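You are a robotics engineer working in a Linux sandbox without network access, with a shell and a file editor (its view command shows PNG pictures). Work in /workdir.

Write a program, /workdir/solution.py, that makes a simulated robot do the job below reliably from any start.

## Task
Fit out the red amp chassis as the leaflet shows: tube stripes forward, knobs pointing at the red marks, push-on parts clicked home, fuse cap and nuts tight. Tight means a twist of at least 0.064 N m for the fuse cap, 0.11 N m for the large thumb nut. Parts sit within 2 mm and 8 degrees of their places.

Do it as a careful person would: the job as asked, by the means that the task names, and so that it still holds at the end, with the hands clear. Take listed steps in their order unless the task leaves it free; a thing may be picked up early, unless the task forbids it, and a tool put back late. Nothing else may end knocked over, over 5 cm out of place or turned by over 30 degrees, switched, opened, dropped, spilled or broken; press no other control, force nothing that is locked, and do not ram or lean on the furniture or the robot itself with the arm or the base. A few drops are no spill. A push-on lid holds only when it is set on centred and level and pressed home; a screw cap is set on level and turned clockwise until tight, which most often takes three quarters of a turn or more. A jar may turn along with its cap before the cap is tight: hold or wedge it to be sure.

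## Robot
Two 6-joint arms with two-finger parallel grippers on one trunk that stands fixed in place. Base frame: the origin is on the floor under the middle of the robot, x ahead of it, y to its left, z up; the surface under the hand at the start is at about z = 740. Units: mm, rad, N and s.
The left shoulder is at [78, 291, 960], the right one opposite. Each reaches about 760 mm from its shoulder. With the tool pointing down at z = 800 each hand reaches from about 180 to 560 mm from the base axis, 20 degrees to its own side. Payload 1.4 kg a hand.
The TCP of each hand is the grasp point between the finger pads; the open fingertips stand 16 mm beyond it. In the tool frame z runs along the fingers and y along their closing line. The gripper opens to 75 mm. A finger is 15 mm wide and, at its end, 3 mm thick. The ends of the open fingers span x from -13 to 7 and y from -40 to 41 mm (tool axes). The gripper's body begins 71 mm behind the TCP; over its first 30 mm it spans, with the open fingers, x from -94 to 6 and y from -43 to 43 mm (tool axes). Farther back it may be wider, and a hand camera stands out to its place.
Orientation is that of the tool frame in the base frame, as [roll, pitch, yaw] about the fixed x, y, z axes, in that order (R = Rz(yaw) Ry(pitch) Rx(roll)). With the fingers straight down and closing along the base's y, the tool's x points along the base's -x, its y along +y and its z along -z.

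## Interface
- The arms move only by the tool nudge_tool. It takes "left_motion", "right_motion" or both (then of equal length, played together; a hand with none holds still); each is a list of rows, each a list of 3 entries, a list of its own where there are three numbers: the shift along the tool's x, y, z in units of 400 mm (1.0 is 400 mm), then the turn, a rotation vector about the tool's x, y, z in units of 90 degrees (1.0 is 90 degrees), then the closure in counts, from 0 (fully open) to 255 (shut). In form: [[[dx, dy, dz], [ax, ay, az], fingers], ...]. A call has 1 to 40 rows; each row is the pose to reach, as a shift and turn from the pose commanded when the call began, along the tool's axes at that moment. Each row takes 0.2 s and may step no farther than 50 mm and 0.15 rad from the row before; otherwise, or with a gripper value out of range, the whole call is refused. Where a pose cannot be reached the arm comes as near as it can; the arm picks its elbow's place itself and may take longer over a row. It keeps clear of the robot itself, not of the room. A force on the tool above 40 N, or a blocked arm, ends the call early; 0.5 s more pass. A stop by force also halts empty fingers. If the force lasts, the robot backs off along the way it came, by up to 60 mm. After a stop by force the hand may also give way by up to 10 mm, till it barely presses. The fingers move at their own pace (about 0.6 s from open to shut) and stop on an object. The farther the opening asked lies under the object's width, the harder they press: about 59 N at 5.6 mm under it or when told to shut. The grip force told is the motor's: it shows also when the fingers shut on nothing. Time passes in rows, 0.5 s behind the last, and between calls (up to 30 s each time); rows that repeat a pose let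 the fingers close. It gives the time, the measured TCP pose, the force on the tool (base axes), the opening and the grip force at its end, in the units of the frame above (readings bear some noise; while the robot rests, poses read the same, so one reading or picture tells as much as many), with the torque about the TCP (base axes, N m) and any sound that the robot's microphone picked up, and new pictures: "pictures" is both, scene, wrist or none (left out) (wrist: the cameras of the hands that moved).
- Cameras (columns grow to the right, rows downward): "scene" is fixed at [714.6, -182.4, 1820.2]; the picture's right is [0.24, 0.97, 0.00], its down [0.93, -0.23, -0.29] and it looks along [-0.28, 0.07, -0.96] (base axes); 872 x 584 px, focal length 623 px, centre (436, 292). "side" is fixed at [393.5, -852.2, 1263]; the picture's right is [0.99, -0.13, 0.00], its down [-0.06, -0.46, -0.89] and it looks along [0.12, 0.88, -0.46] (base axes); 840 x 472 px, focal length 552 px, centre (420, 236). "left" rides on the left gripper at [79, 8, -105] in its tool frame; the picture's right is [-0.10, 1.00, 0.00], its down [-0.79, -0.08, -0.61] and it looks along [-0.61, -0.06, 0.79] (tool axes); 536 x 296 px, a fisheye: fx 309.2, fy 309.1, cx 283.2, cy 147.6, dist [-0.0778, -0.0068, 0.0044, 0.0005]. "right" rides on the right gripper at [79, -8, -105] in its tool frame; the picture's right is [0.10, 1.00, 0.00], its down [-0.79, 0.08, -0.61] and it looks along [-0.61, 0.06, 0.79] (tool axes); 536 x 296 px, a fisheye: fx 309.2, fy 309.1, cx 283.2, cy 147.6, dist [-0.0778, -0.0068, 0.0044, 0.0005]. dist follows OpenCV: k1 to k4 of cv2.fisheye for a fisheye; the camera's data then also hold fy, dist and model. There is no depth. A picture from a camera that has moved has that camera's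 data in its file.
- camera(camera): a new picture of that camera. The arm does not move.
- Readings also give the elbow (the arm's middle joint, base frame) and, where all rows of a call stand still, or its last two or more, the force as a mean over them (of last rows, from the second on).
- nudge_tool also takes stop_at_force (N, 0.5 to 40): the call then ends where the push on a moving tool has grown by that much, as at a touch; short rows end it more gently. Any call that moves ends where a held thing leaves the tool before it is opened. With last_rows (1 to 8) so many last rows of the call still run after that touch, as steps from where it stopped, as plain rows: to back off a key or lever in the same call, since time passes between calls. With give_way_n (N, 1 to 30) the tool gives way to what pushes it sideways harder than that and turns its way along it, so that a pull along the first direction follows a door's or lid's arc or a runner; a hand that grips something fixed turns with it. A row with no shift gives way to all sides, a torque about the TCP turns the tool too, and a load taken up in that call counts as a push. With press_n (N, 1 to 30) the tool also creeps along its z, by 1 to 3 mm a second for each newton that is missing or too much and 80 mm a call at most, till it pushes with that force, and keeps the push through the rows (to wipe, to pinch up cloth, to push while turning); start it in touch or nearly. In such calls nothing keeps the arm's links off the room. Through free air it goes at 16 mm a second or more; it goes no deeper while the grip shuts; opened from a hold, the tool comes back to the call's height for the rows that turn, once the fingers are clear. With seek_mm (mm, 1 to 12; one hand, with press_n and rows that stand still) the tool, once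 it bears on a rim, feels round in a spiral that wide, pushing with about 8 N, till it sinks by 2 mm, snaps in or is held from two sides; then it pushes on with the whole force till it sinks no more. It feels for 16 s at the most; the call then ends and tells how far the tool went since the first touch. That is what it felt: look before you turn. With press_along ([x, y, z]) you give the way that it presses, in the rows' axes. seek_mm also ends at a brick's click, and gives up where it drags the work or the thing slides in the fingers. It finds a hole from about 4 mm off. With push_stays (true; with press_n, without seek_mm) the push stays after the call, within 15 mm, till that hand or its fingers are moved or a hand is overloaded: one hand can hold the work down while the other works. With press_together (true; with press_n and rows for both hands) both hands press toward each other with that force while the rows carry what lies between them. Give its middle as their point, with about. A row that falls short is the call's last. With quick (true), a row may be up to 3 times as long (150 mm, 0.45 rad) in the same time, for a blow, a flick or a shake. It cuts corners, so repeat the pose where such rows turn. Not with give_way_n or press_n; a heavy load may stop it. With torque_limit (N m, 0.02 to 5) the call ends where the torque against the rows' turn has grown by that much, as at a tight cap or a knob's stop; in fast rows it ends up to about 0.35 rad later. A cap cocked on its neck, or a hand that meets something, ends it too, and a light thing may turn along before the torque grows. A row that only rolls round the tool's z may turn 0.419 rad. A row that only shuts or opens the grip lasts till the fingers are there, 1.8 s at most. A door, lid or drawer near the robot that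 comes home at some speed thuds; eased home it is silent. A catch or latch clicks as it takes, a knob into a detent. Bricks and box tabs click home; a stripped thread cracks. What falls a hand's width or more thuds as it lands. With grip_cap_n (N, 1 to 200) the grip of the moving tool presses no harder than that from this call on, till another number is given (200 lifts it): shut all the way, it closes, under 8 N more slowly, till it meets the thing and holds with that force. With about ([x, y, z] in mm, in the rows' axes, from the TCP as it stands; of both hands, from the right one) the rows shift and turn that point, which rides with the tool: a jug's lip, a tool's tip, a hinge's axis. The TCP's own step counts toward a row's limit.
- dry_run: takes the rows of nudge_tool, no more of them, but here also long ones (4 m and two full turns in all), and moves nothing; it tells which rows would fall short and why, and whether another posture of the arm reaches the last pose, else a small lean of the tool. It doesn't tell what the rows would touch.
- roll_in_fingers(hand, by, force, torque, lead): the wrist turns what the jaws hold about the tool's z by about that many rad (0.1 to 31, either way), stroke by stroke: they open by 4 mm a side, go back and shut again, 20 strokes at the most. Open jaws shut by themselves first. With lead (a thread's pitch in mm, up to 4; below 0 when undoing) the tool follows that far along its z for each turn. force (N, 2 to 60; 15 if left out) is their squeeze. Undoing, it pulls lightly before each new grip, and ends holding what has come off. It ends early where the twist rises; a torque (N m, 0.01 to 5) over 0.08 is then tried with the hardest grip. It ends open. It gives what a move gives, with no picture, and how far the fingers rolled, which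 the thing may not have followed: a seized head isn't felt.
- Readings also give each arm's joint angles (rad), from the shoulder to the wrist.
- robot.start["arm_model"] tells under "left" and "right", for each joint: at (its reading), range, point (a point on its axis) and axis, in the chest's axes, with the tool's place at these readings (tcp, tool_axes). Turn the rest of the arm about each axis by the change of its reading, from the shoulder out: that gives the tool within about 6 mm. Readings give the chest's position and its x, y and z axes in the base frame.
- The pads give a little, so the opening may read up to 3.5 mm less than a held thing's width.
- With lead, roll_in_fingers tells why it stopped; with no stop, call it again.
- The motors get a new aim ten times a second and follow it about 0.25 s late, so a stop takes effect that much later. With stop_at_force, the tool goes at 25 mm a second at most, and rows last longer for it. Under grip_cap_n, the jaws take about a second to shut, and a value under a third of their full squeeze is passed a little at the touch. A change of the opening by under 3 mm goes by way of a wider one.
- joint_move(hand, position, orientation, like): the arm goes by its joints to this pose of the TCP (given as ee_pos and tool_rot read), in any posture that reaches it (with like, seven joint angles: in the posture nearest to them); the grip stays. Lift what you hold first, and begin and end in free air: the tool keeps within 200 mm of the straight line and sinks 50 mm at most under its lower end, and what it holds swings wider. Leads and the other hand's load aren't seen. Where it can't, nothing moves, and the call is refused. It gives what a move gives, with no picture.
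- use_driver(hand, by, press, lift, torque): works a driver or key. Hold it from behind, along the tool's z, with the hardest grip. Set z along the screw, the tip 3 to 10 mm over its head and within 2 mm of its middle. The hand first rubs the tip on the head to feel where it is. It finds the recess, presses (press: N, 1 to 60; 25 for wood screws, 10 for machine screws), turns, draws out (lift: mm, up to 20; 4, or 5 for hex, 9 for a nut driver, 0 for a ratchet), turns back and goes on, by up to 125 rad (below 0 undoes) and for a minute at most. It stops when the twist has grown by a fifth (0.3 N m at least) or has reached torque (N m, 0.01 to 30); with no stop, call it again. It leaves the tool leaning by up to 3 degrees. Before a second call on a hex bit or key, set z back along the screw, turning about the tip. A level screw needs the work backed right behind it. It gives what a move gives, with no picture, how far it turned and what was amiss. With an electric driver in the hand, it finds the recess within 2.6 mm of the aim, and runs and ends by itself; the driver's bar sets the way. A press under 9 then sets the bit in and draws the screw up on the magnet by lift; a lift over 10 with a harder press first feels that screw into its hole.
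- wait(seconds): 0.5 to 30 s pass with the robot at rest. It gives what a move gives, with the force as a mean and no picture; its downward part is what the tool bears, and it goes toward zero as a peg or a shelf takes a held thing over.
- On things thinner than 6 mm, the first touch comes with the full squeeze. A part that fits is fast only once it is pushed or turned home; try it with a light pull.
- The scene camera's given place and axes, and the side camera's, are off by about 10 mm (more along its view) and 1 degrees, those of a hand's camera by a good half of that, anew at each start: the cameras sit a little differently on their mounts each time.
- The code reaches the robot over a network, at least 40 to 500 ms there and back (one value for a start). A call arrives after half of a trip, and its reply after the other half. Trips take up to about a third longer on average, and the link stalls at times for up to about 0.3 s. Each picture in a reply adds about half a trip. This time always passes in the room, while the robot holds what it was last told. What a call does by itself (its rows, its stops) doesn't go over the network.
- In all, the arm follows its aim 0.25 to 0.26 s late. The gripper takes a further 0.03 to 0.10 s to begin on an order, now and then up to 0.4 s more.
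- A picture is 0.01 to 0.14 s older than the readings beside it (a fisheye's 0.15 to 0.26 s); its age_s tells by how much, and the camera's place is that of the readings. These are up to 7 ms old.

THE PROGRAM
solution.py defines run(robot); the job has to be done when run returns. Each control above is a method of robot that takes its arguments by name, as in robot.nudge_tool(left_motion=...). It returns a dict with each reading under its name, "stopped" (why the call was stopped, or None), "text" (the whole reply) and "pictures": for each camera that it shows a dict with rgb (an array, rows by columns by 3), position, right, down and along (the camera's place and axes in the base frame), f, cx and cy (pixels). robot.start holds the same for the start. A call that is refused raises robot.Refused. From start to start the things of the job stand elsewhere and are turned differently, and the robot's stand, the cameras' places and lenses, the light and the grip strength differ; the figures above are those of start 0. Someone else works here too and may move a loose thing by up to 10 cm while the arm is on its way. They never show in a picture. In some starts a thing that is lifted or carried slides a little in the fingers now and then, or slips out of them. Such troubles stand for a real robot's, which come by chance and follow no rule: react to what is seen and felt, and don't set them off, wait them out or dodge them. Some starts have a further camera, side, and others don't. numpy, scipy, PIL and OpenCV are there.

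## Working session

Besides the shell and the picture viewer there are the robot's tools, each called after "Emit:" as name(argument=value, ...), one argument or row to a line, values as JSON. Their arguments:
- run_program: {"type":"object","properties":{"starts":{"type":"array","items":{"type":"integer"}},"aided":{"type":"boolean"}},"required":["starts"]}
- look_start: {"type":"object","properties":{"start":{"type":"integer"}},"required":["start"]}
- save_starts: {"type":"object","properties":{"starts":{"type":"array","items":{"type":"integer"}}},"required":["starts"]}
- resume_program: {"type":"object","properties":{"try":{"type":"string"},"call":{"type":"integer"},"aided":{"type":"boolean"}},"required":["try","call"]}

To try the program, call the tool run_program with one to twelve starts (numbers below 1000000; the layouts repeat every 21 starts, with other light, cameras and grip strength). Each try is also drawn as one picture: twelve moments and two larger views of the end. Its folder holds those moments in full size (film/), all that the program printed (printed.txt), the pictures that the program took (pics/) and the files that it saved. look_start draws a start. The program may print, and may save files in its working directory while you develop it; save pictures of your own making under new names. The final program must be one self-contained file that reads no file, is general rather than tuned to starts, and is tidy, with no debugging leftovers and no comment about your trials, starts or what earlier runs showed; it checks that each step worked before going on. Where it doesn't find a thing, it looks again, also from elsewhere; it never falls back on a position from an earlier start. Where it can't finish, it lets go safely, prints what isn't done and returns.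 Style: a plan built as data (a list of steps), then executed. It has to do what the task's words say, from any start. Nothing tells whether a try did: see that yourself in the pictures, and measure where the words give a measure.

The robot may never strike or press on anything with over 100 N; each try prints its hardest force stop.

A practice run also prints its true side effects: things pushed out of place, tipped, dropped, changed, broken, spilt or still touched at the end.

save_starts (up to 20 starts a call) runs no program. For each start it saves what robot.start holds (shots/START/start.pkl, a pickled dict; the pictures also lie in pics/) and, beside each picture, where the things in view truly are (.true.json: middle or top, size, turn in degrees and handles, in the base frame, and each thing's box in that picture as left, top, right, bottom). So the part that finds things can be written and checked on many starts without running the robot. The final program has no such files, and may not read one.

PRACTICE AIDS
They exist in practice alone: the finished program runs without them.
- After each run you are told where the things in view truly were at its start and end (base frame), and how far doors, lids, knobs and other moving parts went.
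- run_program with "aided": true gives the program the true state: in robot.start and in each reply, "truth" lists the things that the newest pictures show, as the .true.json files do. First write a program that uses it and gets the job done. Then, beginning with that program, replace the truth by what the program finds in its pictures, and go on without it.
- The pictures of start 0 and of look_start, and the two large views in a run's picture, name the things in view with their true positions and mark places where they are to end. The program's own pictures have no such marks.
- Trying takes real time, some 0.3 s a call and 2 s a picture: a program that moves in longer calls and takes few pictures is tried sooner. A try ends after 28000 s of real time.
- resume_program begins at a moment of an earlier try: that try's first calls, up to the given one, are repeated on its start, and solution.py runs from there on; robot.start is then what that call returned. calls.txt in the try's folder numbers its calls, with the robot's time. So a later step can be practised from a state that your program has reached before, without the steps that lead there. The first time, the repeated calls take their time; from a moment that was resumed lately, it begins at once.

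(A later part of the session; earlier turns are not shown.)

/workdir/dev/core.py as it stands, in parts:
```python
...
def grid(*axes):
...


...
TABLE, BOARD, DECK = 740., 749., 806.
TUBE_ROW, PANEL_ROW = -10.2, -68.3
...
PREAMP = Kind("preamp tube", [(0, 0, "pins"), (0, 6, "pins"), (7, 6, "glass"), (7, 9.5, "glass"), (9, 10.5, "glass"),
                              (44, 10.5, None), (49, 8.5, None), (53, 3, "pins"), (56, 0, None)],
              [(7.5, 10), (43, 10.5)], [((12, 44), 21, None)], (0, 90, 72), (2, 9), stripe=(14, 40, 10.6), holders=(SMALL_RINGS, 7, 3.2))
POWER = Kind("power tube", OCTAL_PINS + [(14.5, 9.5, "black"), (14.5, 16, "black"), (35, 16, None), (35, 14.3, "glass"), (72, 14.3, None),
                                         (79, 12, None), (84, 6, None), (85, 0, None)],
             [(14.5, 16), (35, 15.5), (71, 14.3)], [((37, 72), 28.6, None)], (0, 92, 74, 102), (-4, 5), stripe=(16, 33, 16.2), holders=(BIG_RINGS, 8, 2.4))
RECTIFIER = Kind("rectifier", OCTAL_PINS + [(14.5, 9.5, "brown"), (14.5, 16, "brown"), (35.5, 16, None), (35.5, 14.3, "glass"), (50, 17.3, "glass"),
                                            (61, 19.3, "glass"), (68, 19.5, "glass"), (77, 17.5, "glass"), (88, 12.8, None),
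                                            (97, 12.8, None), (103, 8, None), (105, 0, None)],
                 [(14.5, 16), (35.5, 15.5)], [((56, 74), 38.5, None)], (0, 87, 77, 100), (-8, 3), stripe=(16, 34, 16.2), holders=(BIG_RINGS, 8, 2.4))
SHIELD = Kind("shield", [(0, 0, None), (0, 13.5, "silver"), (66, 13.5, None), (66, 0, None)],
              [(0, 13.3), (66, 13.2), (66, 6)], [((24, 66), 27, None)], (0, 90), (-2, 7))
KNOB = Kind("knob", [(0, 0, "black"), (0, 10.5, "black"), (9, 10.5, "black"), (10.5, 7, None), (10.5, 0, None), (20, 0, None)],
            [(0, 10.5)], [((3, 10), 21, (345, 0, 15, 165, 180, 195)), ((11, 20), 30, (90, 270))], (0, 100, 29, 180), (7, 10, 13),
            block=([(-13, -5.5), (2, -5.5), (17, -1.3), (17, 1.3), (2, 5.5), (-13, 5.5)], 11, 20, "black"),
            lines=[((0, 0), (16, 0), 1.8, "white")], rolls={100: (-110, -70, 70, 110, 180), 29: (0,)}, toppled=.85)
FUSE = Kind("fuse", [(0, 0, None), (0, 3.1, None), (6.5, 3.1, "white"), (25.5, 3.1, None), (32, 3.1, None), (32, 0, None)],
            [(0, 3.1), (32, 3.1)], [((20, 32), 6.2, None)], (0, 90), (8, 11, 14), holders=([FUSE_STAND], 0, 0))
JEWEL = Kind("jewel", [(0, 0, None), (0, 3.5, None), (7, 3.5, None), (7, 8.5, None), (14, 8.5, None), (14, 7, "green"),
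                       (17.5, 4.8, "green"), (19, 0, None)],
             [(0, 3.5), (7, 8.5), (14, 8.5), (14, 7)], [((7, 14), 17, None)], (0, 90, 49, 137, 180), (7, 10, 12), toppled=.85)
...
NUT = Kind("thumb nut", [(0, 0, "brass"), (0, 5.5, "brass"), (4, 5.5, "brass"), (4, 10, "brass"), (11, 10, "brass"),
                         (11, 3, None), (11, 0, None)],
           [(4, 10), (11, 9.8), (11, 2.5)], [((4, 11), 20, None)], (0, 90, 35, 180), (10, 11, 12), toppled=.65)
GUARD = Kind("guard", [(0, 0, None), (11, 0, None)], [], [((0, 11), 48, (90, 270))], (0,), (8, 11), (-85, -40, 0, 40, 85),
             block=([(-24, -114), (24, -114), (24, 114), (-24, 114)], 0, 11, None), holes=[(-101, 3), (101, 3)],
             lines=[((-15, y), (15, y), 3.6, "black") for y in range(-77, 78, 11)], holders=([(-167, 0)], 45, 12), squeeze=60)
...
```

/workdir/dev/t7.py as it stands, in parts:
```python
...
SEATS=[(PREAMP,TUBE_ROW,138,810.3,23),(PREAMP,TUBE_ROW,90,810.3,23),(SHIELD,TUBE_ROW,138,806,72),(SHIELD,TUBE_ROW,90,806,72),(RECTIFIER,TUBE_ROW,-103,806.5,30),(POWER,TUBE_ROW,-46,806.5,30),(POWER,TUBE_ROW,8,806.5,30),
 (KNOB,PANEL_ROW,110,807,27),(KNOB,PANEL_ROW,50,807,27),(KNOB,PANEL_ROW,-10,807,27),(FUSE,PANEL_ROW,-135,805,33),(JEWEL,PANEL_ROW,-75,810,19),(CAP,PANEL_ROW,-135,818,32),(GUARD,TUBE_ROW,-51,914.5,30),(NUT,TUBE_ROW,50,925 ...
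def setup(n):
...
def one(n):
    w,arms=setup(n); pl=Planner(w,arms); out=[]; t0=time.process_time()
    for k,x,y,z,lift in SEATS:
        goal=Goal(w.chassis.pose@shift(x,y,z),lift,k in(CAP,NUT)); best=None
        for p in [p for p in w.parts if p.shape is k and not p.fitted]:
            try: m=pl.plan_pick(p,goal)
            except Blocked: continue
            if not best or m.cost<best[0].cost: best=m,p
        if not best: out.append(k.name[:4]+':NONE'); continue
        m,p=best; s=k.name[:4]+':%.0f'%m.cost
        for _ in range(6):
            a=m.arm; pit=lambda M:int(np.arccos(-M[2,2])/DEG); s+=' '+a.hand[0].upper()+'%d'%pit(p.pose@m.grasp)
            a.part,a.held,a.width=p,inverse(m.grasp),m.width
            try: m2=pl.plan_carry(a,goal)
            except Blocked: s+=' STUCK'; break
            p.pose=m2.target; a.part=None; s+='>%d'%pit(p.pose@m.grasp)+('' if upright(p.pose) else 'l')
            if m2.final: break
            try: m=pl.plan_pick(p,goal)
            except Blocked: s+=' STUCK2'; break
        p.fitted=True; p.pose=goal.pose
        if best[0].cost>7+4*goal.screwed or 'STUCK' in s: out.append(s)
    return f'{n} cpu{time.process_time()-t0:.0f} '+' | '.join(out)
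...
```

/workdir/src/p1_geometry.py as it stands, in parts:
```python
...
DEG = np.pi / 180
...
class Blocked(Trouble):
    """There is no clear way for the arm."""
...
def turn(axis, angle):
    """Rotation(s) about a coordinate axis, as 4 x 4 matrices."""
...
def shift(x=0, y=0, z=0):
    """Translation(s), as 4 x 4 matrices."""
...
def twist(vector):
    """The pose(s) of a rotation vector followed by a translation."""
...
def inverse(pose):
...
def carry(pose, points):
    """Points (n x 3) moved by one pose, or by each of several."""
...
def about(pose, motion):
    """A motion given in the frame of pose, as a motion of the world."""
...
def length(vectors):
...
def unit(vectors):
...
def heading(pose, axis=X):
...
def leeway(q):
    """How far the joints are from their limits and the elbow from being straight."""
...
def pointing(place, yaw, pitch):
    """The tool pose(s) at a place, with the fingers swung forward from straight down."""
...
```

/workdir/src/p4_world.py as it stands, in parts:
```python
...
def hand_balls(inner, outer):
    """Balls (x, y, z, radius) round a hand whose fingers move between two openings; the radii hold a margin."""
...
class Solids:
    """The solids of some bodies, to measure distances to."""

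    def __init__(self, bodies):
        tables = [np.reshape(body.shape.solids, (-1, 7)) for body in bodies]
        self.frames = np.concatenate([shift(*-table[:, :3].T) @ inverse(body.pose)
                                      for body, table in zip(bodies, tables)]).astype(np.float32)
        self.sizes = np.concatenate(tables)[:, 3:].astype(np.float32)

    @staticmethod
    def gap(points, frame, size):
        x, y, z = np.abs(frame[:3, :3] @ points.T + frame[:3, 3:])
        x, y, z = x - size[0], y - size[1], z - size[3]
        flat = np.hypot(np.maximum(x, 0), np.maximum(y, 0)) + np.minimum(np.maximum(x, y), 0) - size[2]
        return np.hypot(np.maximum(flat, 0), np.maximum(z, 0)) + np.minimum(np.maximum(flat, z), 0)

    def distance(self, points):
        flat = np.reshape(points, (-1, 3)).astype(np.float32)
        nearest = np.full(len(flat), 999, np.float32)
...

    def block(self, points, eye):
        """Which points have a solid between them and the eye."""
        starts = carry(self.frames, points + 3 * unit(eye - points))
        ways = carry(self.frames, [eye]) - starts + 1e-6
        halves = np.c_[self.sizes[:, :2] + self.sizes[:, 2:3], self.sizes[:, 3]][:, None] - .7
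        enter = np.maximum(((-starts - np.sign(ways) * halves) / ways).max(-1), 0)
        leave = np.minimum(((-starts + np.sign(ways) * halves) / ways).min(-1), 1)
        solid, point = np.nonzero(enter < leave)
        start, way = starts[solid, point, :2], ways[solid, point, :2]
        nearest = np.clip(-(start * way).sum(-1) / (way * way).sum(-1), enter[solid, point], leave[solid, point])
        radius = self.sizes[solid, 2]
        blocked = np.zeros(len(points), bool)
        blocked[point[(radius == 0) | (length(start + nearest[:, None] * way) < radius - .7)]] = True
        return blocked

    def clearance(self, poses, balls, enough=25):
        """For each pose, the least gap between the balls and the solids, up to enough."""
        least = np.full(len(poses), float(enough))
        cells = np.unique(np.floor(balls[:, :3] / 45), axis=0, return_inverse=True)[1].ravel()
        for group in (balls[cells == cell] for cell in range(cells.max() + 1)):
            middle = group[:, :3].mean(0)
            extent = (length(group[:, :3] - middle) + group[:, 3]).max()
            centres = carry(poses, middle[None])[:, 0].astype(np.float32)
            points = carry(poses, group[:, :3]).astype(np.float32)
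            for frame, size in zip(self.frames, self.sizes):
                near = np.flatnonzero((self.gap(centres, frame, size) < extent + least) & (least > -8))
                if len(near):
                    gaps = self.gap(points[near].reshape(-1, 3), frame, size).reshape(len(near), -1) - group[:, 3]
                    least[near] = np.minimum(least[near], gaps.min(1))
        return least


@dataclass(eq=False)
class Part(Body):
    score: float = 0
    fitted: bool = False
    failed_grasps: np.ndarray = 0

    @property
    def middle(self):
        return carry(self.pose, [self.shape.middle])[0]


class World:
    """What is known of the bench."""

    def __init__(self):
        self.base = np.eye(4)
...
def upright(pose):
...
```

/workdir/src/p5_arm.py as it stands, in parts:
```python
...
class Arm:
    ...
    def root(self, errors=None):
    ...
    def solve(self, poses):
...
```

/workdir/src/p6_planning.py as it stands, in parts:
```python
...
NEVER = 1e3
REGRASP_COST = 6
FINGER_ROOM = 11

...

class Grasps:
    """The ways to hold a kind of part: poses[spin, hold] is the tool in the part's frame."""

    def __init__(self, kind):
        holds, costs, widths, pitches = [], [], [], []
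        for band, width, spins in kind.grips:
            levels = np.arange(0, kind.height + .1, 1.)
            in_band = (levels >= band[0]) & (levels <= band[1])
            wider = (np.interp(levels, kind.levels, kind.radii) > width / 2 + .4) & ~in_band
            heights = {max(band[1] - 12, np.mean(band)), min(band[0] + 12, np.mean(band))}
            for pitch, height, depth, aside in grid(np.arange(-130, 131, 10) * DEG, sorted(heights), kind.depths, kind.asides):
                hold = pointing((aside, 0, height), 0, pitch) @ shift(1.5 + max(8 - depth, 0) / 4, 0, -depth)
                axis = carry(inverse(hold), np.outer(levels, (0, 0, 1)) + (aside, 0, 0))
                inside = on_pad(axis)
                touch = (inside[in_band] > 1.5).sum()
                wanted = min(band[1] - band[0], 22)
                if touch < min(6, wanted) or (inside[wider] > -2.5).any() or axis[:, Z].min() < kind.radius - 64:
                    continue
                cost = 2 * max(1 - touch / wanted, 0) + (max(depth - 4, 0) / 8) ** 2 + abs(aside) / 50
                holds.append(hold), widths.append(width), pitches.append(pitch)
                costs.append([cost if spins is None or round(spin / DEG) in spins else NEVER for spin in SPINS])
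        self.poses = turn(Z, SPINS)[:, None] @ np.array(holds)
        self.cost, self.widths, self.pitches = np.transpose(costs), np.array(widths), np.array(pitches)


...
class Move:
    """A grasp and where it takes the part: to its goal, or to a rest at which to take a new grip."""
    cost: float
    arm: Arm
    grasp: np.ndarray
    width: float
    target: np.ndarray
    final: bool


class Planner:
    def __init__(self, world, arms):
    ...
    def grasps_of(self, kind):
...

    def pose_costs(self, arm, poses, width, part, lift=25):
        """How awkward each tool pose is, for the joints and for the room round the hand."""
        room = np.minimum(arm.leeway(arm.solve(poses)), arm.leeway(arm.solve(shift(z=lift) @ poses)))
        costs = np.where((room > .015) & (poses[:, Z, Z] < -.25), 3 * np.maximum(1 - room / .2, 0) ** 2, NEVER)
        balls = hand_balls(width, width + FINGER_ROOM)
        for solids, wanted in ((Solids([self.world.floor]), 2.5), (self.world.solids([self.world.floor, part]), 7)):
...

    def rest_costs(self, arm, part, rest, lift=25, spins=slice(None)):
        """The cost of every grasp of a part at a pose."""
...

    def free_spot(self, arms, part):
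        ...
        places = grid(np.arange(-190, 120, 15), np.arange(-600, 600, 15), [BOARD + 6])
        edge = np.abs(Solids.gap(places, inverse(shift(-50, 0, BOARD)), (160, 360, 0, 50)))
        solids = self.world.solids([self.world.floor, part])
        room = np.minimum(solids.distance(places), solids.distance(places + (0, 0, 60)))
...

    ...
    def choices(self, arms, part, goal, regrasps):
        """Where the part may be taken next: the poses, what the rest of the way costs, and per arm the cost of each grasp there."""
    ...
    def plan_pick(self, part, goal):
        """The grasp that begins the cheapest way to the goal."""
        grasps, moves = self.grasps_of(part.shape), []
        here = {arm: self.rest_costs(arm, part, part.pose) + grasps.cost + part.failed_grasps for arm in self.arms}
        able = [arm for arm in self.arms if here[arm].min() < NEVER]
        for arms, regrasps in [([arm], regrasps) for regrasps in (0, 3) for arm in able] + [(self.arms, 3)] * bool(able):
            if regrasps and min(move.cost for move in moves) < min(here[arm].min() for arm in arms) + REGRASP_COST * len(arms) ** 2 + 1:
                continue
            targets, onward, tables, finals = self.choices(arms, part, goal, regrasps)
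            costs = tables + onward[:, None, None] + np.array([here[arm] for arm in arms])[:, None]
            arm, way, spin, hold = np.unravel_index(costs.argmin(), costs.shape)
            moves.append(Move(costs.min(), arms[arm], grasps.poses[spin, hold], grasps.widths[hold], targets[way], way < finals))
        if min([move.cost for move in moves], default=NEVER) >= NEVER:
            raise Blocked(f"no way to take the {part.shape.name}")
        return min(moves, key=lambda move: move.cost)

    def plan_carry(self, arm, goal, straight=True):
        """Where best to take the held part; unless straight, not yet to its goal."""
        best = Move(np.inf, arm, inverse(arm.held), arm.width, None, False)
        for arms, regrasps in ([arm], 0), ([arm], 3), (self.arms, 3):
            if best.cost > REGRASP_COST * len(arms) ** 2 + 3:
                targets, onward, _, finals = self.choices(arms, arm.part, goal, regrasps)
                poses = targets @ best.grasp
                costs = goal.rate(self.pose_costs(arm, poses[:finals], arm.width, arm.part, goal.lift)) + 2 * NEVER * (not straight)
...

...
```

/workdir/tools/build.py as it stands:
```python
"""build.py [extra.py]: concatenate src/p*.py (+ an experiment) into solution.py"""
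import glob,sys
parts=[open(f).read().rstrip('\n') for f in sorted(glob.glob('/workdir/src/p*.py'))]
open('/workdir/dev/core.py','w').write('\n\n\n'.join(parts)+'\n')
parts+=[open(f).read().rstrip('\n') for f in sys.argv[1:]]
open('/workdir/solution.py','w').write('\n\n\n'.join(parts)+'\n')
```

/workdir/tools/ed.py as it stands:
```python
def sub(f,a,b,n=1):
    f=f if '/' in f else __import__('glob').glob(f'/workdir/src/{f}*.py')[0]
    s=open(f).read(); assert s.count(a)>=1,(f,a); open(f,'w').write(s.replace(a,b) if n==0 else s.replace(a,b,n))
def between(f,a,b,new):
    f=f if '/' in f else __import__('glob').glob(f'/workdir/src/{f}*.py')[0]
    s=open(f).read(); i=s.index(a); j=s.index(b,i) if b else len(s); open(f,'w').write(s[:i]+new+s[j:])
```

```bash
cd /workdir; cat > /tmp/e.py <<'E'
from ed import *
between('p4','''    @staticmethod
    def gap(''','''    def block(''','''    def gaps(self, points, which):
        """The distances of points (n x 3, or such a set for each) from some of the solids."""
        frames, (half_x, half_y, radius, half_z) = self.frames[which], self.sizes[which].T[..., None]
        x, y, z = np.moveaxis(np.abs(frames[:, :3, :3] @ np.swapaxes(np.float32(points), -1, -2) + frames[:, :3, 3:]), 1, 0)
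        x, y, z = x - half_x, y - half_y, z - half_z
        flat = np.sqrt(np.maximum(x, 0) ** 2 + np.maximum(y, 0) ** 2) + np.minimum(np.maximum(x, y), 0) - radius
        return np.sqrt(np.maximum(flat, 0) ** 2 + np.maximum(z, 0) ** 2) + np.minimum(np.maximum(flat, z), 0)

    def distance(self, points):
        return self.gaps(points, slice(None)).min(0)

''')
between('p4','''        least = np.full(len(poses), float(enough))''','''

@dataclass(eq=False)
class Part''','''        least = np.full(len(poses), enough, np.float32)
        cells = np.unique(np.floor(balls[:, :3] / 45), axis=0, return_inverse=True)[1].ravel()
        groups = sorted((np.float32(balls[cells == cell]) for cell in range(cells.max() + 1)), key=len)
        for batch in np.array_split(np.arange(len(poses)), len(poses) // 600 + 1):
            for group in groups:
                batch = batch[least[batch] > -10]
                if not len(batch):
                    break
                middle, frames = group[:, :3].mean(0), np.float32(poses[batch])
                extent = (length(group[:, :3] - middle) + group[:, 3]).max()
                centres = carry(frames, [middle])[:, 0]
                hub = centres.mean(0)
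                about_here = np.flatnonzero(self.gaps([hub], slice(None))[:, 0] < length(centres - hub).max() + extent + enough)
                solid, pose = np.nonzero(self.gaps(centres, about_here) < extent + least[batch])
                gaps = self.gaps(np.float32(carry(frames, group[:, :3]))[pose], about_here[solid]) - group[:, 3]
                np.minimum.at(least, batch[pose], gaps.min(1))
        return least
''')
sub('p6','''        edge = np.abs(Solids.gap(places, inverse(shift(-50, 0, BOARD)), (160, 360, 0, 50)))
''','''        edge = np.abs((np.abs(places[:, :2] - (-50, 0)) - (160, 360)).max(1))
''')
between('p6','''    def pose_costs(''','''    def rest_costs(''','''    def pose_costs(self, arm, poses, width, part, lift=25, room=FINGER_ROOM):
        """How awkward each tool pose is, for the joints and for the room round the hand. Lying parts may be nudged."""
        world, balls = self.world, hand_balls(width, width + room)
        slack = np.minimum(arm.leeway(arm.solve(poses)), arm.leeway(arm.solve(shift(z=lift) @ poses)))
        costs = np.where((slack > .015) & (poses[:, Z, Z] < -.25), 3 * np.maximum(1 - slack / .2, 0) ** 2, NEVER)
        lying = [other for other in world.parts if other is not part and not upright(other.pose)]
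        for solids, wanted, allowed in [(Solids([world.floor]), 2.5, 2), (world.solids([world.floor, part, *lying]), 7, 2)] + \\
                [(Solids([other]), 4, 7) for other in lying]:
            left = np.flatnonzero(costs < NEVER)
            gap = solids.clearance(poses[left], balls, wanted)
            costs[left] += np.where(gap > -allowed, 5 * (1 - np.maximum(gap, 0) / wanted) ** 2 - 60 * np.minimum(gap, 0) / allowed ** 2, NEVER)
        return costs

''')
sub('p6','''    def plan_carry(''','''    def plan_fetch(self, part):
        """A rough grasp, perhaps askew and with little room, to get a part out of a corner."""
        kind, moves = part.shape, []
        yaw, pitch, roll = (grid(np.arange(0, 360, 12), np.arange(-48, 61, 6), np.arange(-48, 49, 6)) * DEG).T
        axes = pointing((0, 0, 0), yaw, pitch) @ turn(X, roll)
        skews = np.abs(np.arcsin(axes[:, :3, Y] @ part.pose[:3, Z]))
        for height, radius in kind.waists:
            across = (2 * radius + 13 * np.sin(skews)) / np.cos(skews)
            widths = 2 * np.ceil(np.minimum(across, np.ptp(carry(part.pose, kind.hull) @ axes[:, :3, Y].T, axis=0)) / 2)
            for arm, depth in [(arm, depth) for arm in self.arms for depth in (8, 12)]:
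                poses = shift(*carry(part.pose, [(0, 0, height)])[0]) @ axes @ shift(z=-depth)
                usable = (skews < (32 if kind.height > 30 else 90) * DEG) & (arm.leeway(arm.solve(poses)) > .015)
                for width in set(widths[usable]):
                    chosen = np.flatnonzero(usable & (widths == width))
                    costs = self.pose_costs(arm, poses[chosen], width, part, 15, TIGHT_ROOM)
                    costs += 6 * np.sin(2 * skews[chosen]) ** 2 + (depth - 8) / 2 + abs(height - kind.height / 2) / 15
                    moves.append(Move(costs.min(), arm, inverse(part.pose) @ poses[chosen[costs.argmin()]], width, None, False))
        return min(moves, key=lambda move: move.cost, default=None)

    def plan_carry(''')
sub('p6','FINGER_ROOM = 11','FINGER_ROOM, TIGHT_ROOM = 11, 5')
E
PYTHONPATH=tools python3 /tmp/e.py; python3 tools/build.py; cat > /tmp/a.py <<'E'
import sys; sys.path.insert(0,'/workdir/dev')
from t7 import *
POWER.waists=[(20,16),(30,16),(44,14.3),(56,14.3),(68,14.3)]; RECTIFIER.waists=[(20,16),(30,16),(55,19),(65,19.5),(73,19),(92,13)]; SHIELD.waists=[(h,13.5) for h in(7,20,33,46,59)]
PREAMP.waists=[(h,10.5) for h in(13,27,41)]; KNOB.waists=[(5,10.5),(15,13)]; JEWEL.waists=[(10.5,8.5)]; FUSE.waists=[(27,3.1)]
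def one(n):
    w,arms=setup(n); pl=Planner(w,arms); out=[]
    for k in dict.fromkeys(s[0] for s in SEATS):
      def cost(p): return min((pl.rest_costs(a,p,p.pose)+pl.grasps_of(p.shape).cost).min() for a in arms)
      while any(p.shape is k for p in w.parts):
        p=min((p for p in w.parts if p.shape is k),key=cost); c=cost(p)
        if c>7:
            t0=time.process_time(); m=pl.plan_fetch(p); M=p.pose@m.grasp
            s='%d %s(%d,%d,%d) t%d h%d: %.0f fetch %.0f cpu%.0f w%d tilt%d skew%d grip%s'%(n,k.name[:5],*p.middle,np.arccos(p.pose[2,2])/DEG,heading(p.pose,Z)/DEG,c,m.cost,time.process_time()-t0,m.width,np.arccos(-M[2,2])/DEG,np.arcsin(abs(m.grasp[2,1]))/DEG,inverse(m.grasp)[:3,3].round())
            B={'floor':w.floor,'board':w.board,'chassis':w.chassis,'trunk':w.trunk,'easel':w.easel,**{q.shape.name[:5]+str(i):q for i,q in enumerate(w.parts) if q is not p}}
            g={k_:Solids([b]).clearance(M[None],hand_balls(m.width,m.width+TIGHT_ROOM))[0] for k_,b in B.items()}
            out.append(s+' '+' '.join('%s %.1f'%kv for kv in g.items() if kv[1]<2))
        w.parts.remove(p)
    return out
if __name__=='__main__':
    from multiprocessing import Pool
    for o in Pool(2).imap(one,range(21)):
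        for s in o: print(s)
E
time python3 /tmp/a.py | cut -c1-250
```

```text
0 recti(-14,-354,766) t75 h53: 36 fetch 0 cpu4 w40 tilt21 skew5 grip[-55.  -5.  12.] 
0 power(130,-156,755) t90 h95: 1000 fetch 11 cpu2 w34 tilt47 skew3 grip[14. -1. -2.] floor -0.1
1 recti(-70,-341,764) t87 h-21: 18 fetch 0 cpu3 w38 tilt30 skew0 grip[ 49.   0. -18.] 
3 recti(1,-382,762) t98 h-119: 1000 fetch 2 cpu5 w40 tilt36 skew1 grip[55.  1. 10.] 
4 recti(-15,-356,764) t80 h35: 1000 fetch 1 cpu5 w40 tilt41 skew0 grip[ 51.  -0. -13.] 
4 jewel(138,-202,749) t180 h77: 1000 fetch 10 cpu0 w18 tilt42 skew0 grip[-7. -0.  4.] floor 0.9 easel -0.0
5 power(-23,-268,766) t86 h150: 14 fetch 3 cpu5 w30 tilt24 skew4 grip[-44.   3.   8.] 
5 power(170,-228,755) t91 h8: 19 fetch 0 cpu3 w30 tilt36 skew0 grip[ 35.   0. -19.] /tmp/a.py:13: RuntimeWarning: invalid value encountered in arccos
  s='%d %s(%d,%d,%d) t%d h%d: %.0f fetch %.0f cpu%.0f w%d tilt%d skew%d grip%s'%(n,k.name[:5],*p.middle,np.arccos(p.pose[2,2])/DEG,heading(p.pose,Z)/DEG,c,m.cost,time.process_time()-t0,m.width,np.arccos(-M[2,2])/DEG,np.arcsin(abs(m.grasp[2,1]))/DEG,inverse(m.grasp)[:3,3].round())
multiprocessing.pool.RemoteTraceback: 
"""
Traceback (most recent call last):
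  File "/tmp/a.py", line 13, in one
    s='%d %s(%d,%d,%d) t%d h%d: %.0f fetch %.0f cpu%.0f w%d tilt%d skew%d grip%s'%(n,k.name[:5],*p.middle,np.arccos(p.pose[2,2])/DEG,heading(p.pose,Z)/DEG,c,m.cost,time.process_time()-t0,m.width,np.arccos(-M[2,2])/DEG,np.arcsin(abs(m.grasp[2,1]))/DEG,inverse(m.grasp)[:3,3].round())
      ~~~~~~~~~~~~~~~~~~~~~~~~~~~~~~~~~~~~~~~~~~~~~~~~~~~~~~~~~~~~~~~~~~~~~~~~~~~^~~~~~~~~~~~~~~~~~~~~~~~~~~~~~~~~~~~~~~~~~~~~~~~~~~~~~~~~~~~~~~~~~~~~~~~~~~~~~~~~~~~~~~~~~~~~~~~~~~~~~~~~~~~~~~~~~~~~~~~~~~~~~~~~~~~~~~~~~~~~~~~~~~~~~~~~~~~~~~~~~~~~~~~~~~~~~~~~~~~~~~~~~~~~~~~~~~~~~~~~
ValueError: cannot convert float NaN to integer
"""

The above exception was the direct cause of the following exception:

Traceback (most recent call last):
  File "/tmp/a.py", line 21, in <module>
    for o in Pool(2).imap(one,range(21)):
             ~~~~~~~~~~~~^^^^^^^^^^^^^^^
ValueError: cannot convert float NaN to integer

real	0m34.496s
user	1m3.820s
sys	0m3.851s
```

```bash
cd /workdir; cat > /tmp/e.py <<'E'
from ed import *
between('p6','''    def plan_fetch(''','''    def plan_carry(''','''    def plan_fetch(self, part):
        """A rough grasp, perhaps askew and with little room, to get a part out of a corner."""
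        kind, moves, long = part.shape, [], part.shape.height > 50
        yaw, pitch, roll = (grid(np.arange(0, 360, 12), np.arange(-48, 61, 6), np.arange(-48, 49, 6)) * DEG).T
        axes = inverse(part.pose) @ pointing(part.pose[:3, 3], yaw, pitch) @ turn(X, roll)
        skews = np.abs(np.arcsin(np.clip(axes[:, Z, Y], -1, 1)))
        heights = np.arange(20, kind.height - 9, 11) if long else [np.mean(band) for band, _, _ in kind.grips]
        for arm, height, depth in [(arm, height, depth) for arm in self.arms for height in heights for depth in (7, 11.5)]:
            grasps = shift(z=height) @ axes @ shift(z=-depth)
            usable = (skews < (32 if long else 90) * DEG) & (arm.leeway(arm.solve(part.pose @ grasps)) > .015)
            grasps, skew = grasps[usable], skews[usable]
            x, y, z = np.moveaxis(np.float32(carry(inverse(grasps), kind.hull)), -1, 0)
            between = (x < 7) & (z < 17) & (x > -8 + .7 * (z - 16))
            widths = 2 * np.ceil((np.abs(y) * between).max(1, initial=0))
            bulge = widths - 2 * (np.abs(y) * (between & (np.abs(x + 1) < 8) & (np.abs(z - depth) < 8))).max(1, initial=0)
            costs = 6 * np.sin(2 * skew) ** 2 + np.minimum(bulge, 8) + (depth - 7) / 2 + abs(height - kind.height / 2) / 15
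            costs += NEVER * (z.min(1, initial=0) < -60) + part.shunned(grasps)
            for width in set(widths[widths < 60]):
                chosen = np.flatnonzero((widths == width) & (costs < min([move.cost for move in moves] + [NEVER])))
                if len(chosen):
                    total = costs[chosen] + self.pose_costs(arm, part.pose @ grasps[chosen], width, part, 15, TIGHT_ROOM)
                    moves.append(Move(total.min(), arm, grasps[chosen[total.argmin()]], width, None, False, TIGHT_ROOM))
        return moves

''')
sub('p6','''    final: bool

''','''    final: bool
    room: float = FINGER_ROOM

''')
sub('p6',' + part.failed_grasps for',' + part.shunned(grasps.poses) for')
sub('p4','''    failed_grasps: np.ndarray = 0
''','''    missed: list = field(default_factory=list)      # the poses of the tool at which a grasp failed
''')
sub('p4','''        return carry(self.pose, [self.shape.middle])[0]
''','''        return carry(self.pose, [self.shape.middle])[0]

    def shunned(self, grasps):
        """An extra cost for grasps like those that failed."""
        poses = self.pose @ grasps
        return sum(8 * np.exp(-length((poses - pose)[..., :3, :] @ (30, 30, 30, 1)) / 15) for pose in self.missed)
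''')
E
PYTHONPATH=tools python3 /tmp/e.py; python3 tools/build.py; sed -i 's/m=pl.plan_fetch(p);/m=min(pl.plan_fetch(p),key=lambda m:m.cost);/; s/np.arccos(p.pose\[2,2\])/np.arccos(np.clip(p.pose[2,2],-1,1))/; s/np.arccos(-M\[2,2\])/np.arccos(min(1,-M[2,2]))/; s/np.arcsin(abs(m.grasp\[2,1\]))/np.arcsin(min(1,abs(m.grasp[2,1])))/; s/inverse(m.grasp)\[:3,3\].round()/(m.grasp@shift(z=9))[2,3].round()/' /tmp/a.py; cp /tmp/a.py dev/t8.py; time python3 /tmp/a.py 2>&1| cut -c1-200
```

```text
0 recti(-14,-354,766) t75 h53: 36 fetch 0 cpu1 w40 tilt16 skew5 grip53.0 
0 power(130,-156,755) t90 h95: 1000 fetch 8 cpu2 w32 tilt49 skew3 grip18.0 floor 0.4
1 recti(-70,-341,764) t87 h-21: 18 fetch 0 cpu1 w38 tilt24 skew0 grip54.0 
3 recti(1,-382,762) t98 h-119: 1000 fetch 4 cpu5 w38 tilt12 skew9 grip86.0 
4 recti(-15,-356,764) t80 h35: 1000 fetch 1 cpu3 w34 tilt42 skew0 grip43.0 
4 jewel(138,-202,749) t180 h77: 1000 fetch 16 cpu0 w18 tilt42 skew0 grip9.0 floor 0.5 easel -0.3
5 power(-23,-268,766) t86 h150: 14 fetch 3 cpu3 w30 tilt49 skew3 grip73.0 
5 power(170,-228,755) t91 h8: 19 fetch 1 cpu1 w34 tilt18 skew9 grip43.0 
8 knob(-137,377,750) t92 h64: 9 fetch 4 cpu1 w34 tilt5 skew5 grip15.0 
8 jewel(126,-166,749) t0 h0: 1000 fetch 1001 cpu0 w18 tilt60 skew5 grip10.0 floor -39.1 chassis -31.9
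9 recti(-48,-340,764) t87 h-32: 1000 fetch 2 cpu1 w30 tilt32 skew2 grip86.0 
9 power(147,-318,755) t92 h-20: 1000 fetch 2 cpu0 w32 tilt42 skew0 grip21.0 
9 jewel(156,-293,748) t90 h65: 1000 fetch 10 cpu0 w24 tilt42 skew77 grip10.0 floor 0.5
10 pream(71,199,760) t88 h-43: 23 fetch 3 cpu1 w22 tilt42 skew3 grip29.0 
10 recti(79,-435,758) t88 h26: 1000 fetch 4 cpu3 w36 tilt21 skew5 grip87.0 
10 jewel(14,-372,749) t137 h178: 1000 fetch 9 cpu0 w20 tilt11 skew42 grip9.0 
11 power(-8,-197,764) t93 h161: 1000 fetch 3 cpu3 w32 tilt16 skew3 grip20.0 floor 1.7
12 recti(-68,-326,767) t84 h81: 1000 fetch 1 cpu4 w34 tilt13 skew0 grip41.0 
12 jewel(-1,-466,748) t91 h-126: 32 fetch 9 cpu0 w18 tilt24 skew5 grip11.0 floor 0.7 board 1.3
13 power(180,-258,755) t91 h-77: 1000 fetch 4 cpu2 w34 tilt24 skew5 grip42.0 floor 2.0
13 knob(-240,178,751) t98 h177: 1000 fetch 3 cpu1 w28 tilt24 skew0 grip5.0 
14 power(141,-224,757) t92 h6: 1000 fetch 4 cpu1 w36 tilt42 skew9 grip21.0 
17 recti(-1,-358,767) t83 h40: 8 fetch 1 cpu3 w36 tilt45 skew5 grip43.0 
19 recti(-45,-336,766) t87 h147: 1000 fetch 2 cpu1 w32 tilt21 skew0 grip19.0 
20 recti(-53,-335,768) t85 h-41: 1000 fetch 2 cpu1 w32 tilt36 skew2 grip21.0 
real	1m4.623s
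user	2m1.206s
sys	0m4.444s
```

```bash
cd /workdir; cat > /tmp/a.py <<'E'
import sys; sys.path.insert(0,'/workdir/dev')
from t7 import *
w,arms=setup(8); pl=Planner(w,arms); p=[p for p in w.parts if p.shape is JEWEL][0]; w.parts=[q for q in w.parts if q.shape not in(POWER,RECTIFIER)]; a=arms[1]
print(p.pose[:3,3],w.chassis.pose[:2,3],a.root()[:3,3],w.easel.pose[:2,3],heading(w.easel.pose)/DEG)
g=grid(np.arange(-180,180,6),np.arange(-48,61,3),np.arange(-66,67,3)); yaw,pitch,roll=(g*DEG).T
for depth,h in((11.5,10.5),(13,12)):
  P=pointing(p.pose[:3,3]+(0,0,h),yaw,pitch)@turn(X,roll)@shift(z=-depth); m=a.leeway(a.solve(P))>.015; P=P[m]; G=g[m]
  B={'floor':w.floor,'board':w.board,'chassis':w.chassis,'easel':w.easel}
  gaps=np.transpose([Solids([b]).clearance(P,hand_balls(18,23),5) for b in B.values()])
  for i in np.argsort(-gaps.min(1))[:5]: print(depth,G[i],gaps[i],a.solve(P[i]))
E
python3 /tmp/a.py 2>&1| cut -c1-200
```

```text
[ 126. -166.  740.] [ 0.47 -0.14] [-488.95 -298.41  960.65] [ 181. -105.] -2.0
11.5 [ 18  39 -24] [-1.62  2.33 -2.02  5.  ] [ 0.07  1.48  0.43  0.67 -0.56 -0.22]
11.5 [ 18  42 -27] [-1.95 -1.29 -2.11  5.  ] [ 0.05  1.42  0.58  0.54 -0.63 -0.24]
11.5 [-12  27 -27] [-2.22  5.   -1.52  5.  ] [ 0.1   1.39  0.58  0.59 -0.31  0.3 ]
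11.5 [ 36  42 -12] [ 0.39  1.64 -2.43  5.  ] [ 0.08  1.44  0.49  0.66 -0.54 -0.46]
11.5 [ 12  39 -30] [-2.5   1.17 -1.29  5.  ] [ 0.05  1.45  0.52  0.58 -0.62 -0.15]
13 [ 18  42 -30] [ 0.1  -0.05  0.91  5.  ] [ 0.03  1.51  0.39  0.66 -0.69 -0.26]
13 [-12  27 -27] [ 0.47  5.   -0.56  5.  ] [ 0.1   1.38  0.6   0.59 -0.31  0.29]
13 [ 30  45 -21] [-0.81  0.51 -0.09  5.  ] [ 0.05  1.46  0.49  0.63 -0.67 -0.41]
13 [-12  27 -30] [-0.05  5.   -0.9   5.  ] [ 0.08  1.37  0.63  0.56 -0.37  0.29]
13 [-18  21 -36] [-0.92  5.    3.08  5.  ] [ 0.05  1.47  0.46  0.65 -0.46  0.39]
```

Emit:
look_start(
  start=8,
)

```text
time_s: 0.0
left_ee_pos: [245.1, 483.8, 997.7]
left_tool_rot: [3.128, 0.002, -3.138]
left_ft_force: [1.0, -0.2, 0.0]
left_wrist_torque: [0.0, 0.02, 0.01]
left_opening: 75.2
left_finger_force: 0.1
left_joint angles: [-0.672, 0.075, 0.0, 1.679, 1.379, 1.58, -0.668]
left_elbow: [95.5, 326.8, 1223.7]
right_ee_pos: [277.8, -438.8, 998.5]
right_tool_rot: [-3.133, 0.004, 3.141]
right_ft_force: [-0.2, 0.6, -0.1]
right_wrist_torque: [0.02, -0.01, 0.0]
right_opening: 75.1
right_finger_force: 0.1
right_joint angles: [-0.485, 0.086, 0.0, 1.662, 1.386, 1.576, -0.485]
right_elbow: [100.1, -319.2, 1223.7]
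chest position: [-0.1, 0.1, 960.2]
chest axes: [[1.0, 0.0004, 0.0], [-0.0004, 1.0, 0.0], [0.0, 0.0, 1.0]]
pictures: runs/014_start8/pics/000_scene.png, runs/014_start8/pics/000_right.png, runs/014_start8/pics/000_left.png, runs/014_start8/pics/000_side.png
```

View /workdir/runs/014_start8/pics/000_side.png

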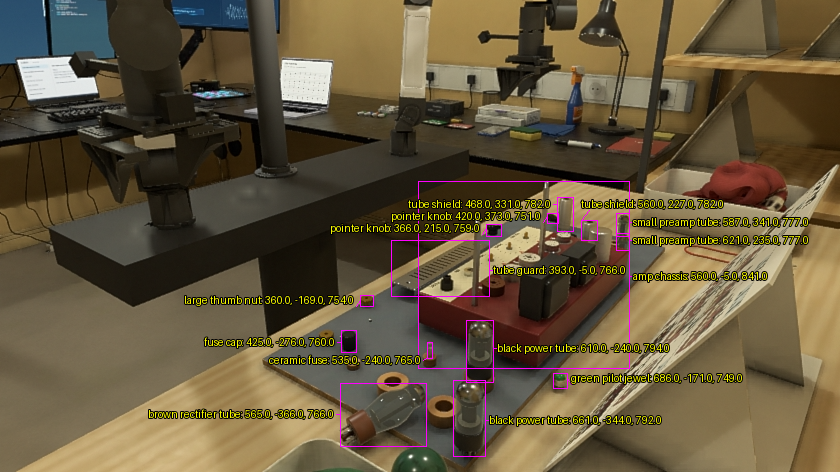

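```bash
cd /workdir; cat > /tmp/e.py <<'E'
from ed import *
between('p6','''    def plan_fetch(''','''    def plan_carry(''','''    def rough_grasps(self, arm, part, settings):
        """The grasps, widths and costs for rows of yaw, pitch, roll (in degrees), height on the part and depth."""
        kind, (yaw, pitch, roll, height, depth) = part.shape, settings.T
        axes = inverse(part.pose) @ pointing(part.pose[:3, 3], yaw * DEG, pitch * DEG) @ turn(X, roll * DEG)
        grasps, skew = shift(z=height) @ axes @ shift(z=-depth), np.abs(np.arcsin(np.clip(axes[:, Z, Y], -1, 1)))
        costs, widths = np.full(len(grasps), NEVER), np.zeros(len(grasps))
        usable = ((skew < 32 * DEG) | (kind.height < 30)) & (arm.leeway(arm.solve(part.pose @ grasps)) > .015)
        x, y, z = np.moveaxis(np.float32(carry(inverse(grasps[usable]), kind.hull)), -1, 0)
        between = np.abs(y) * ((x < 7) & (z < 17) & (x > -8 + .7 * (z - 16)))
        widths[usable] = 2 * np.ceil(between.max(1))
        bulge = widths[usable] - 2 * (between * ((np.abs(x + 1) < 8) & (np.abs(z - depth[usable, None]) < 8))).max(1)
        costs[usable] = np.minimum(bulge, 8) + NEVER * (z.min(1) < -60)
        costs += 6 * np.sin(2 * skew) ** 2 + ((depth - 5) / 3.5) ** 2 + np.abs(height - kind.height / 2) / 15 + part.shunned(grasps)
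        for width in set(widths[costs < NEVER]):
            chosen = (widths == width) & (costs < NEVER)
            costs[chosen] += self.pose_costs(arm, part.pose @ grasps[chosen], width, part, 15, TIGHT_ROOM)
        return grasps, widths, costs

    def plan_fetch(self, arm, part):
        """A rough grasp, perhaps askew and with little room, to get a part out of a corner."""
        kind, rng = part.shape, np.random.default_rng(0)
        bands = np.array([band for band, _, _ in kind.grips])
        low, high = (19, kind.height - 12) if kind.height > 50 else (bands.min() + 2, bands.max() - 2)
        limits = np.array([(-360, -55, -60, low, 5), (360, 60, 60, high, 13)])
        settings = rng.uniform(*limits, (12000, 5))
        for scatter in (1, .7, .4, 0):
            grasps, widths, costs = self.rough_grasps(arm, part, settings)
            order = np.argsort(costs)[:25]
            nearby = settings[order] + scatter * rng.normal(size=(40, 25, 5)) * (9, 5, 5, kind.height / 15, 1.5)
            settings = np.vstack([settings[order], np.clip(nearby.reshape(-1, 5), *limits)])
        return Move(costs.min(), arm, grasps[order[0]], widths[order[0]], None, False, TIGHT_ROOM)

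''')
between('p6','''        for solids, wanted, allowed in''','''    def rest_costs(''','''        for solids, wanted, hardness in [(Solids([world.floor]), 2.5, 12), (world.solids([world.floor, part, *lying]), 7, 12)] + \\
                [(Solids([other]), 4, 1.5) for other in lying]:
            left = np.flatnonzero(costs < NEVER)
            gap = solids.clearance(poses[left], balls, wanted)
            costs[left] += np.where(gap > -7, 5 * (1 - np.maximum(gap, 0) / wanted) ** 2 - hardness * np.minimum(gap, 0), NEVER)
        return costs

''')
between('p6','''        grasps, moves = self.grasps_of(part.shape), []''','''    def rough_grasps(''','''        grasps, moves = self.grasps_of(part.shape), []
        here = {arm: self.rest_costs(arm, part, part.pose) + grasps.cost + part.shunned(grasps.poses) for arm in self.arms}
        able = [arm for arm in self.arms if here[arm].min() < TOO_HARD]
        for arms, regrasps in [([arm], regrasps) for regrasps in (0, 3) for arm in able] + [(self.arms, 3)] * bool(able):
            if regrasps and min(move.cost for move in moves) < min(here[arm].min() for arm in arms) + REGRASP_COST * len(arms) ** 2 + 4:
                continue
            targets, onward, tables, finals = self.choices(arms, part, goal, regrasps)
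            costs = tables + onward[:, None, None] + np.array([here[arm] for arm in arms])[:, None]
            arm, way, spin, hold = np.unravel_index(costs.argmin(), costs.shape)
            moves.append(Move(costs.min(), arms[arm], grasps.poses[spin, hold], grasps.widths[hold], targets[way], way < finals))
        best = min(moves, key=lambda move: move.cost, default=None)
        easiest = min(costs.min() for costs in here.values())
        if easiest > REGRASP_COST and part.shape is not GUARD:
            fetch = self.plan_fetch(min(self.arms, key=lambda arm: length(arm.root()[:3, 3] - part.middle)), part)
            fetch.cost += REGRASP_COST
            best = fetch if fetch.cost < min(easiest, TOO_HARD) else best
        if not best or best.cost >= NEVER:
            raise Blocked(f"no way to take the {part.shape.name}")
        return best

''')
sub('p6','REGRASP_COST = 6','REGRASP_COST, TOO_HARD = 6, 50')
sub('/workdir/dev/t7.py',"if m2.final: break","if m2.final: break\n            s+='(%.0f)'%m2.cost")
sub('/workdir/dev/t7.py',"a.part,a.held,a.width=p,inverse(m.grasp),m.width","""a.part,a.held,a.width=p,inverse(m.grasp),m.width
            if m.target is None: s+='F'; a.held=squared(k,a.held)""")
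sub('/workdir/dev/t7.py',"pl.plan_carry(a,goal)","pl.plan_carry(a,goal,m.target is not None)")
sub('/workdir/dev/t7.py',"pit(p.pose@m.grasp)+(","pit(p.pose@inverse(a.held))+(")
sub('/workdir/dev/t7.py',"np.arccos(-M[2,2])","np.arccos(min(1,-M[2,2]))")
sub('/workdir/dev/t7.py',">7+4*goal.screwed",">12+4*goal.screwed or 'F' in s")
sub('p6','''class Grasps:''','''def squared(kind, held):
    """How a part lies in the hand once the pads have turned its axis into their plane and pushed it to the middle."""
    axis = held[:3, Z]
    pivot = held[:3, 3] + axis * np.clip(((0, 0, 8) - held[:3, 3]) @ axis, 0, kind.height)
    if abs(axis[Y]) > .75:
        return shift(y=-carry(held, [kind.middle])[0, Y]) @ held
    swing = np.cross(axis, unit(axis * (1, 0, 1)))
    return shift(y=-pivot[Y]) @ about(shift(*pivot), twist(np.r_[unit(swing) * np.arcsin(length(swing)), 0, 0, 0])) @ held


class Grasps:''')
E
PYTHONPATH=tools python3 /tmp/e.py; python3 tools/build.py; cd dev; time python3 t7.py 2>&1| cut -c1-330
```

```text
0 cpu19 rect:6 R6F>6l(14) R27>59(6) R0>0 | powe:14 R43F>40l(15) R32>59(7) R29>29 | thum:26 L35>0(23) L19>20 | thum:16 R10>9
1 cpu16 prea:19 L10>0l(13) L19>70 | rect:6 R22F>23l(14) R36>50(6) R0>0 | thum:30 R16>30
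2 cpu10 powe:12 R48>40(6) R19>19 | thum:NONE
3 cpu18 rect:9 R2F>16l(10) R47>39 | powe:14 R8>1l(13) R42>49 | thum:18 R9>29(16) R10>10
4 cpu13 rect:7 R45F>32l(14) R36>50 | jewe:15 R41F STUCK
5 cpu20 powe:6 R28F>28l(16) R32>59(6) R0>0 | powe:9 R19F>8l(14) R32>59(6) R19>20
6 cpu7 rect:17 R38>50(6) R0>0
7 cpu20 shie:17 L40>40l(16) L20>70 | rect:14 R15>12l(14) R26>59(6) R19>20 | knob:22 L33>60
8 cpu22 rect:15 R5>7l(14) R27>59(6) R19>19 | knob:8 L1F>18l(17) L40>59(8) L29>29 | jewe:37 R39F>29(10) R0>0 | thum:NONE
9 cpu22 rect:8 R38F>32l(14) R27>59(6) R19>20 | powe:8 R39F>40l(15) R22>70(7) R29>30 | jewe:14 R43F>10l(21) R20>69 | thum:NONE
10 cpu26 prea:8 L45F>44l(29) L30>59(6) L0>0 | rect:9 R19F>20l(11) R27>60 | jewe:15 R6F STUCK | thum:NONE
11 cpu20 prea:19 L11>9l(16) L20>70(6) L0>0 | powe:8 R14F>5l(16) R32>59(8) R40>40 | thum:NONE | thum:NONE
12 cpu24 rect:6 R10F>1l(14) R27>59(6) R19>20 | powe:18 R32>37l(17) R32>59(7) R29>30 | jewe:14 R23F>22l(26) R20>70
13 cpu27 powe:9 R19F>4l(15) R32>59(7) R29>29 | powe:19 R22>28l(16) R32>59(7) R29>30 | knob:8 L24F>45l(76) L42>59
14 cpu15 powe:7 R45F>46l(13) R32>60 | thum:17 L19>20 | thum:NONE
15 cpu11 rect:19 R13>13l(14) R27>59(6) R10>10
16 cpu9 shie:17 L29>29l(14) L30>60 | rect:15 R18>33l(14) R26>59(6) R10>10
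17 cpu19 rect:7 R38F>34l(14) R27>59(6) R10>10 | knob:17 L23>30l(17) L50>50
18 cpu9 
19 cpu17 rect:8 R28F>59(6) R19>20 | thum:NONE
20 cpu15 rect:8 R41F>28l(10) R57>30 | thum:19 R19>19(15) R10>9
real	3m18.865s
user	6m10.919s
sys	0m16.760s
```

```bash
cd /workdir; cat > /tmp/a.py <<'E'
import sys; sys.path.insert(0,'/workdir/dev')
from t7 import *
for n,y in((2,50),(8,50),(11,50),(11,-152),(14,-152)):
  w,arms=setup(n); pl=Planner(w,arms); p=[p for p in w.parts if p.shape is NUT][0]; w.parts=[p,Part(GUARD,w.chassis.pose@shift(TUBE_ROW,-51,914.5),None)]; G=pl.grasps_of(NUT); goal=w.chassis.pose@shift(TUBE_ROW,y,925.5)
  a=min(arms,key=lambda a:length(a.root()[:2,3]-goal[:2,3])); print(n,y,a.hand,length(a.root()[:2,3]-goal[:2,3]).round())
  T=pl.rest_costs(a,p,goal,22); H=pl.rest_costs(a,p,p.pose)+G.cost
  for h in range(len(G.pitches)):
    P=goal@G.poses[:,h]; lee=a.leeway(a.solve(shift(z=22)@P))
    if (lee>.015).any() and round(G.pitches[h]/DEG) in (20,30,40) and h%3!=1: print('  p%d'%round(G.pitches[h]/DEG),'gap%.1f'%w.solids([p]).clearance(P[:1],hand_balls(20,31))[0],'reach',(lee>.015).sum(),'cost',T[:,h][T[:,h]<NEVER].round(),'pick%.0f'%H[:,h].min())
E
python3 /tmp/a.py 2>&1| cut -c1-200
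```

```text
2 50 right 519.0
  p20 gap-1.3 reach 2 cost [23. 23.] pick21
  p20 gap0.6 reach 1 cost [6.] pick4
  p30 gap-2.0 reach 8 cost [30. 30. 30. 30. 30. 30. 31. 30.] pick30
  p30 gap-0.3 reach 8 cost [ 9.  9.  9.  9.  9.  9. 10.  9.] pick10
  p40 gap-2.5 reach 9 cost [35. 35. 35. 35. 35. 35. 35. 36. 35.] pick36
  p40 gap-1.0 reach 9 cost [17. 17. 17. 17. 17. 17. 17. 18. 17.] pick18
8 50 left 551.0
  p30 gap-2.0 reach 5 cost [31. 32. 30. 30. 30.] pick30
  p30 gap-0.3 reach 5 cost [10. 11.  9.  9.  9.] pick10
  p40 gap-2.5 reach 7 cost [35. 35. 36. 35. 35. 35. 35.] pick36
  p40 gap-1.0 reach 7 cost [17. 17. 17. 17. 17. 17. 17.] pick18
11 50 left 524.0
  p30 gap-2.0 reach 8 cost [30. 30. 31. 31. 30. 30. 30. 30.] pick30
  p30 gap-0.3 reach 8 cost [ 9.  9. 11. 11.  9.  9.  9.  9.] pick10
  p40 gap-2.5 reach 8 cost [35. 35. 35. 35. 35. 35. 35. 35.] pick36
  p40 gap-1.0 reach 8 cost [17. 17. 17. 17. 17. 17. 17. 17.] pick18
11 -152 right 516.0
  p20 gap-1.3 reach 4 cost [23. 22. 22. 23.] pick21
  p20 gap0.6 reach 3 cost [7. 6. 6.] pick4
  p30 gap-2.0 reach 8 cost [30. 30. 30. 30. 30. 30. 30. 30.] pick30
  p30 gap-0.3 reach 8 cost [9. 9. 9. 9. 9. 9. 9. 9.] pick10
  p40 gap-2.5 reach 10 cost [35. 35. 35. 35. 35. 35. 37. 36. 35. 35.] pick36
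  p40 gap-1.0 reach 10 cost [17. 17. 17. 17. 17. 17. 18. 18. 17. 17.] pick18
14 -152 right 555.0
  p30 gap-2.0 reach 4 cost [31. 30. 30. 30.] pick30
  p30 gap-0.3 reach 4 cost [10.  9.  9. 10.] pick10
  p40 gap-2.5 reach 7 cost [35. 35. 35. 35. 35. 36. 35.] pick36
  p40 gap-1.0 reach 7 cost [17. 17. 17. 17. 17. 18. 17.] pick18
```

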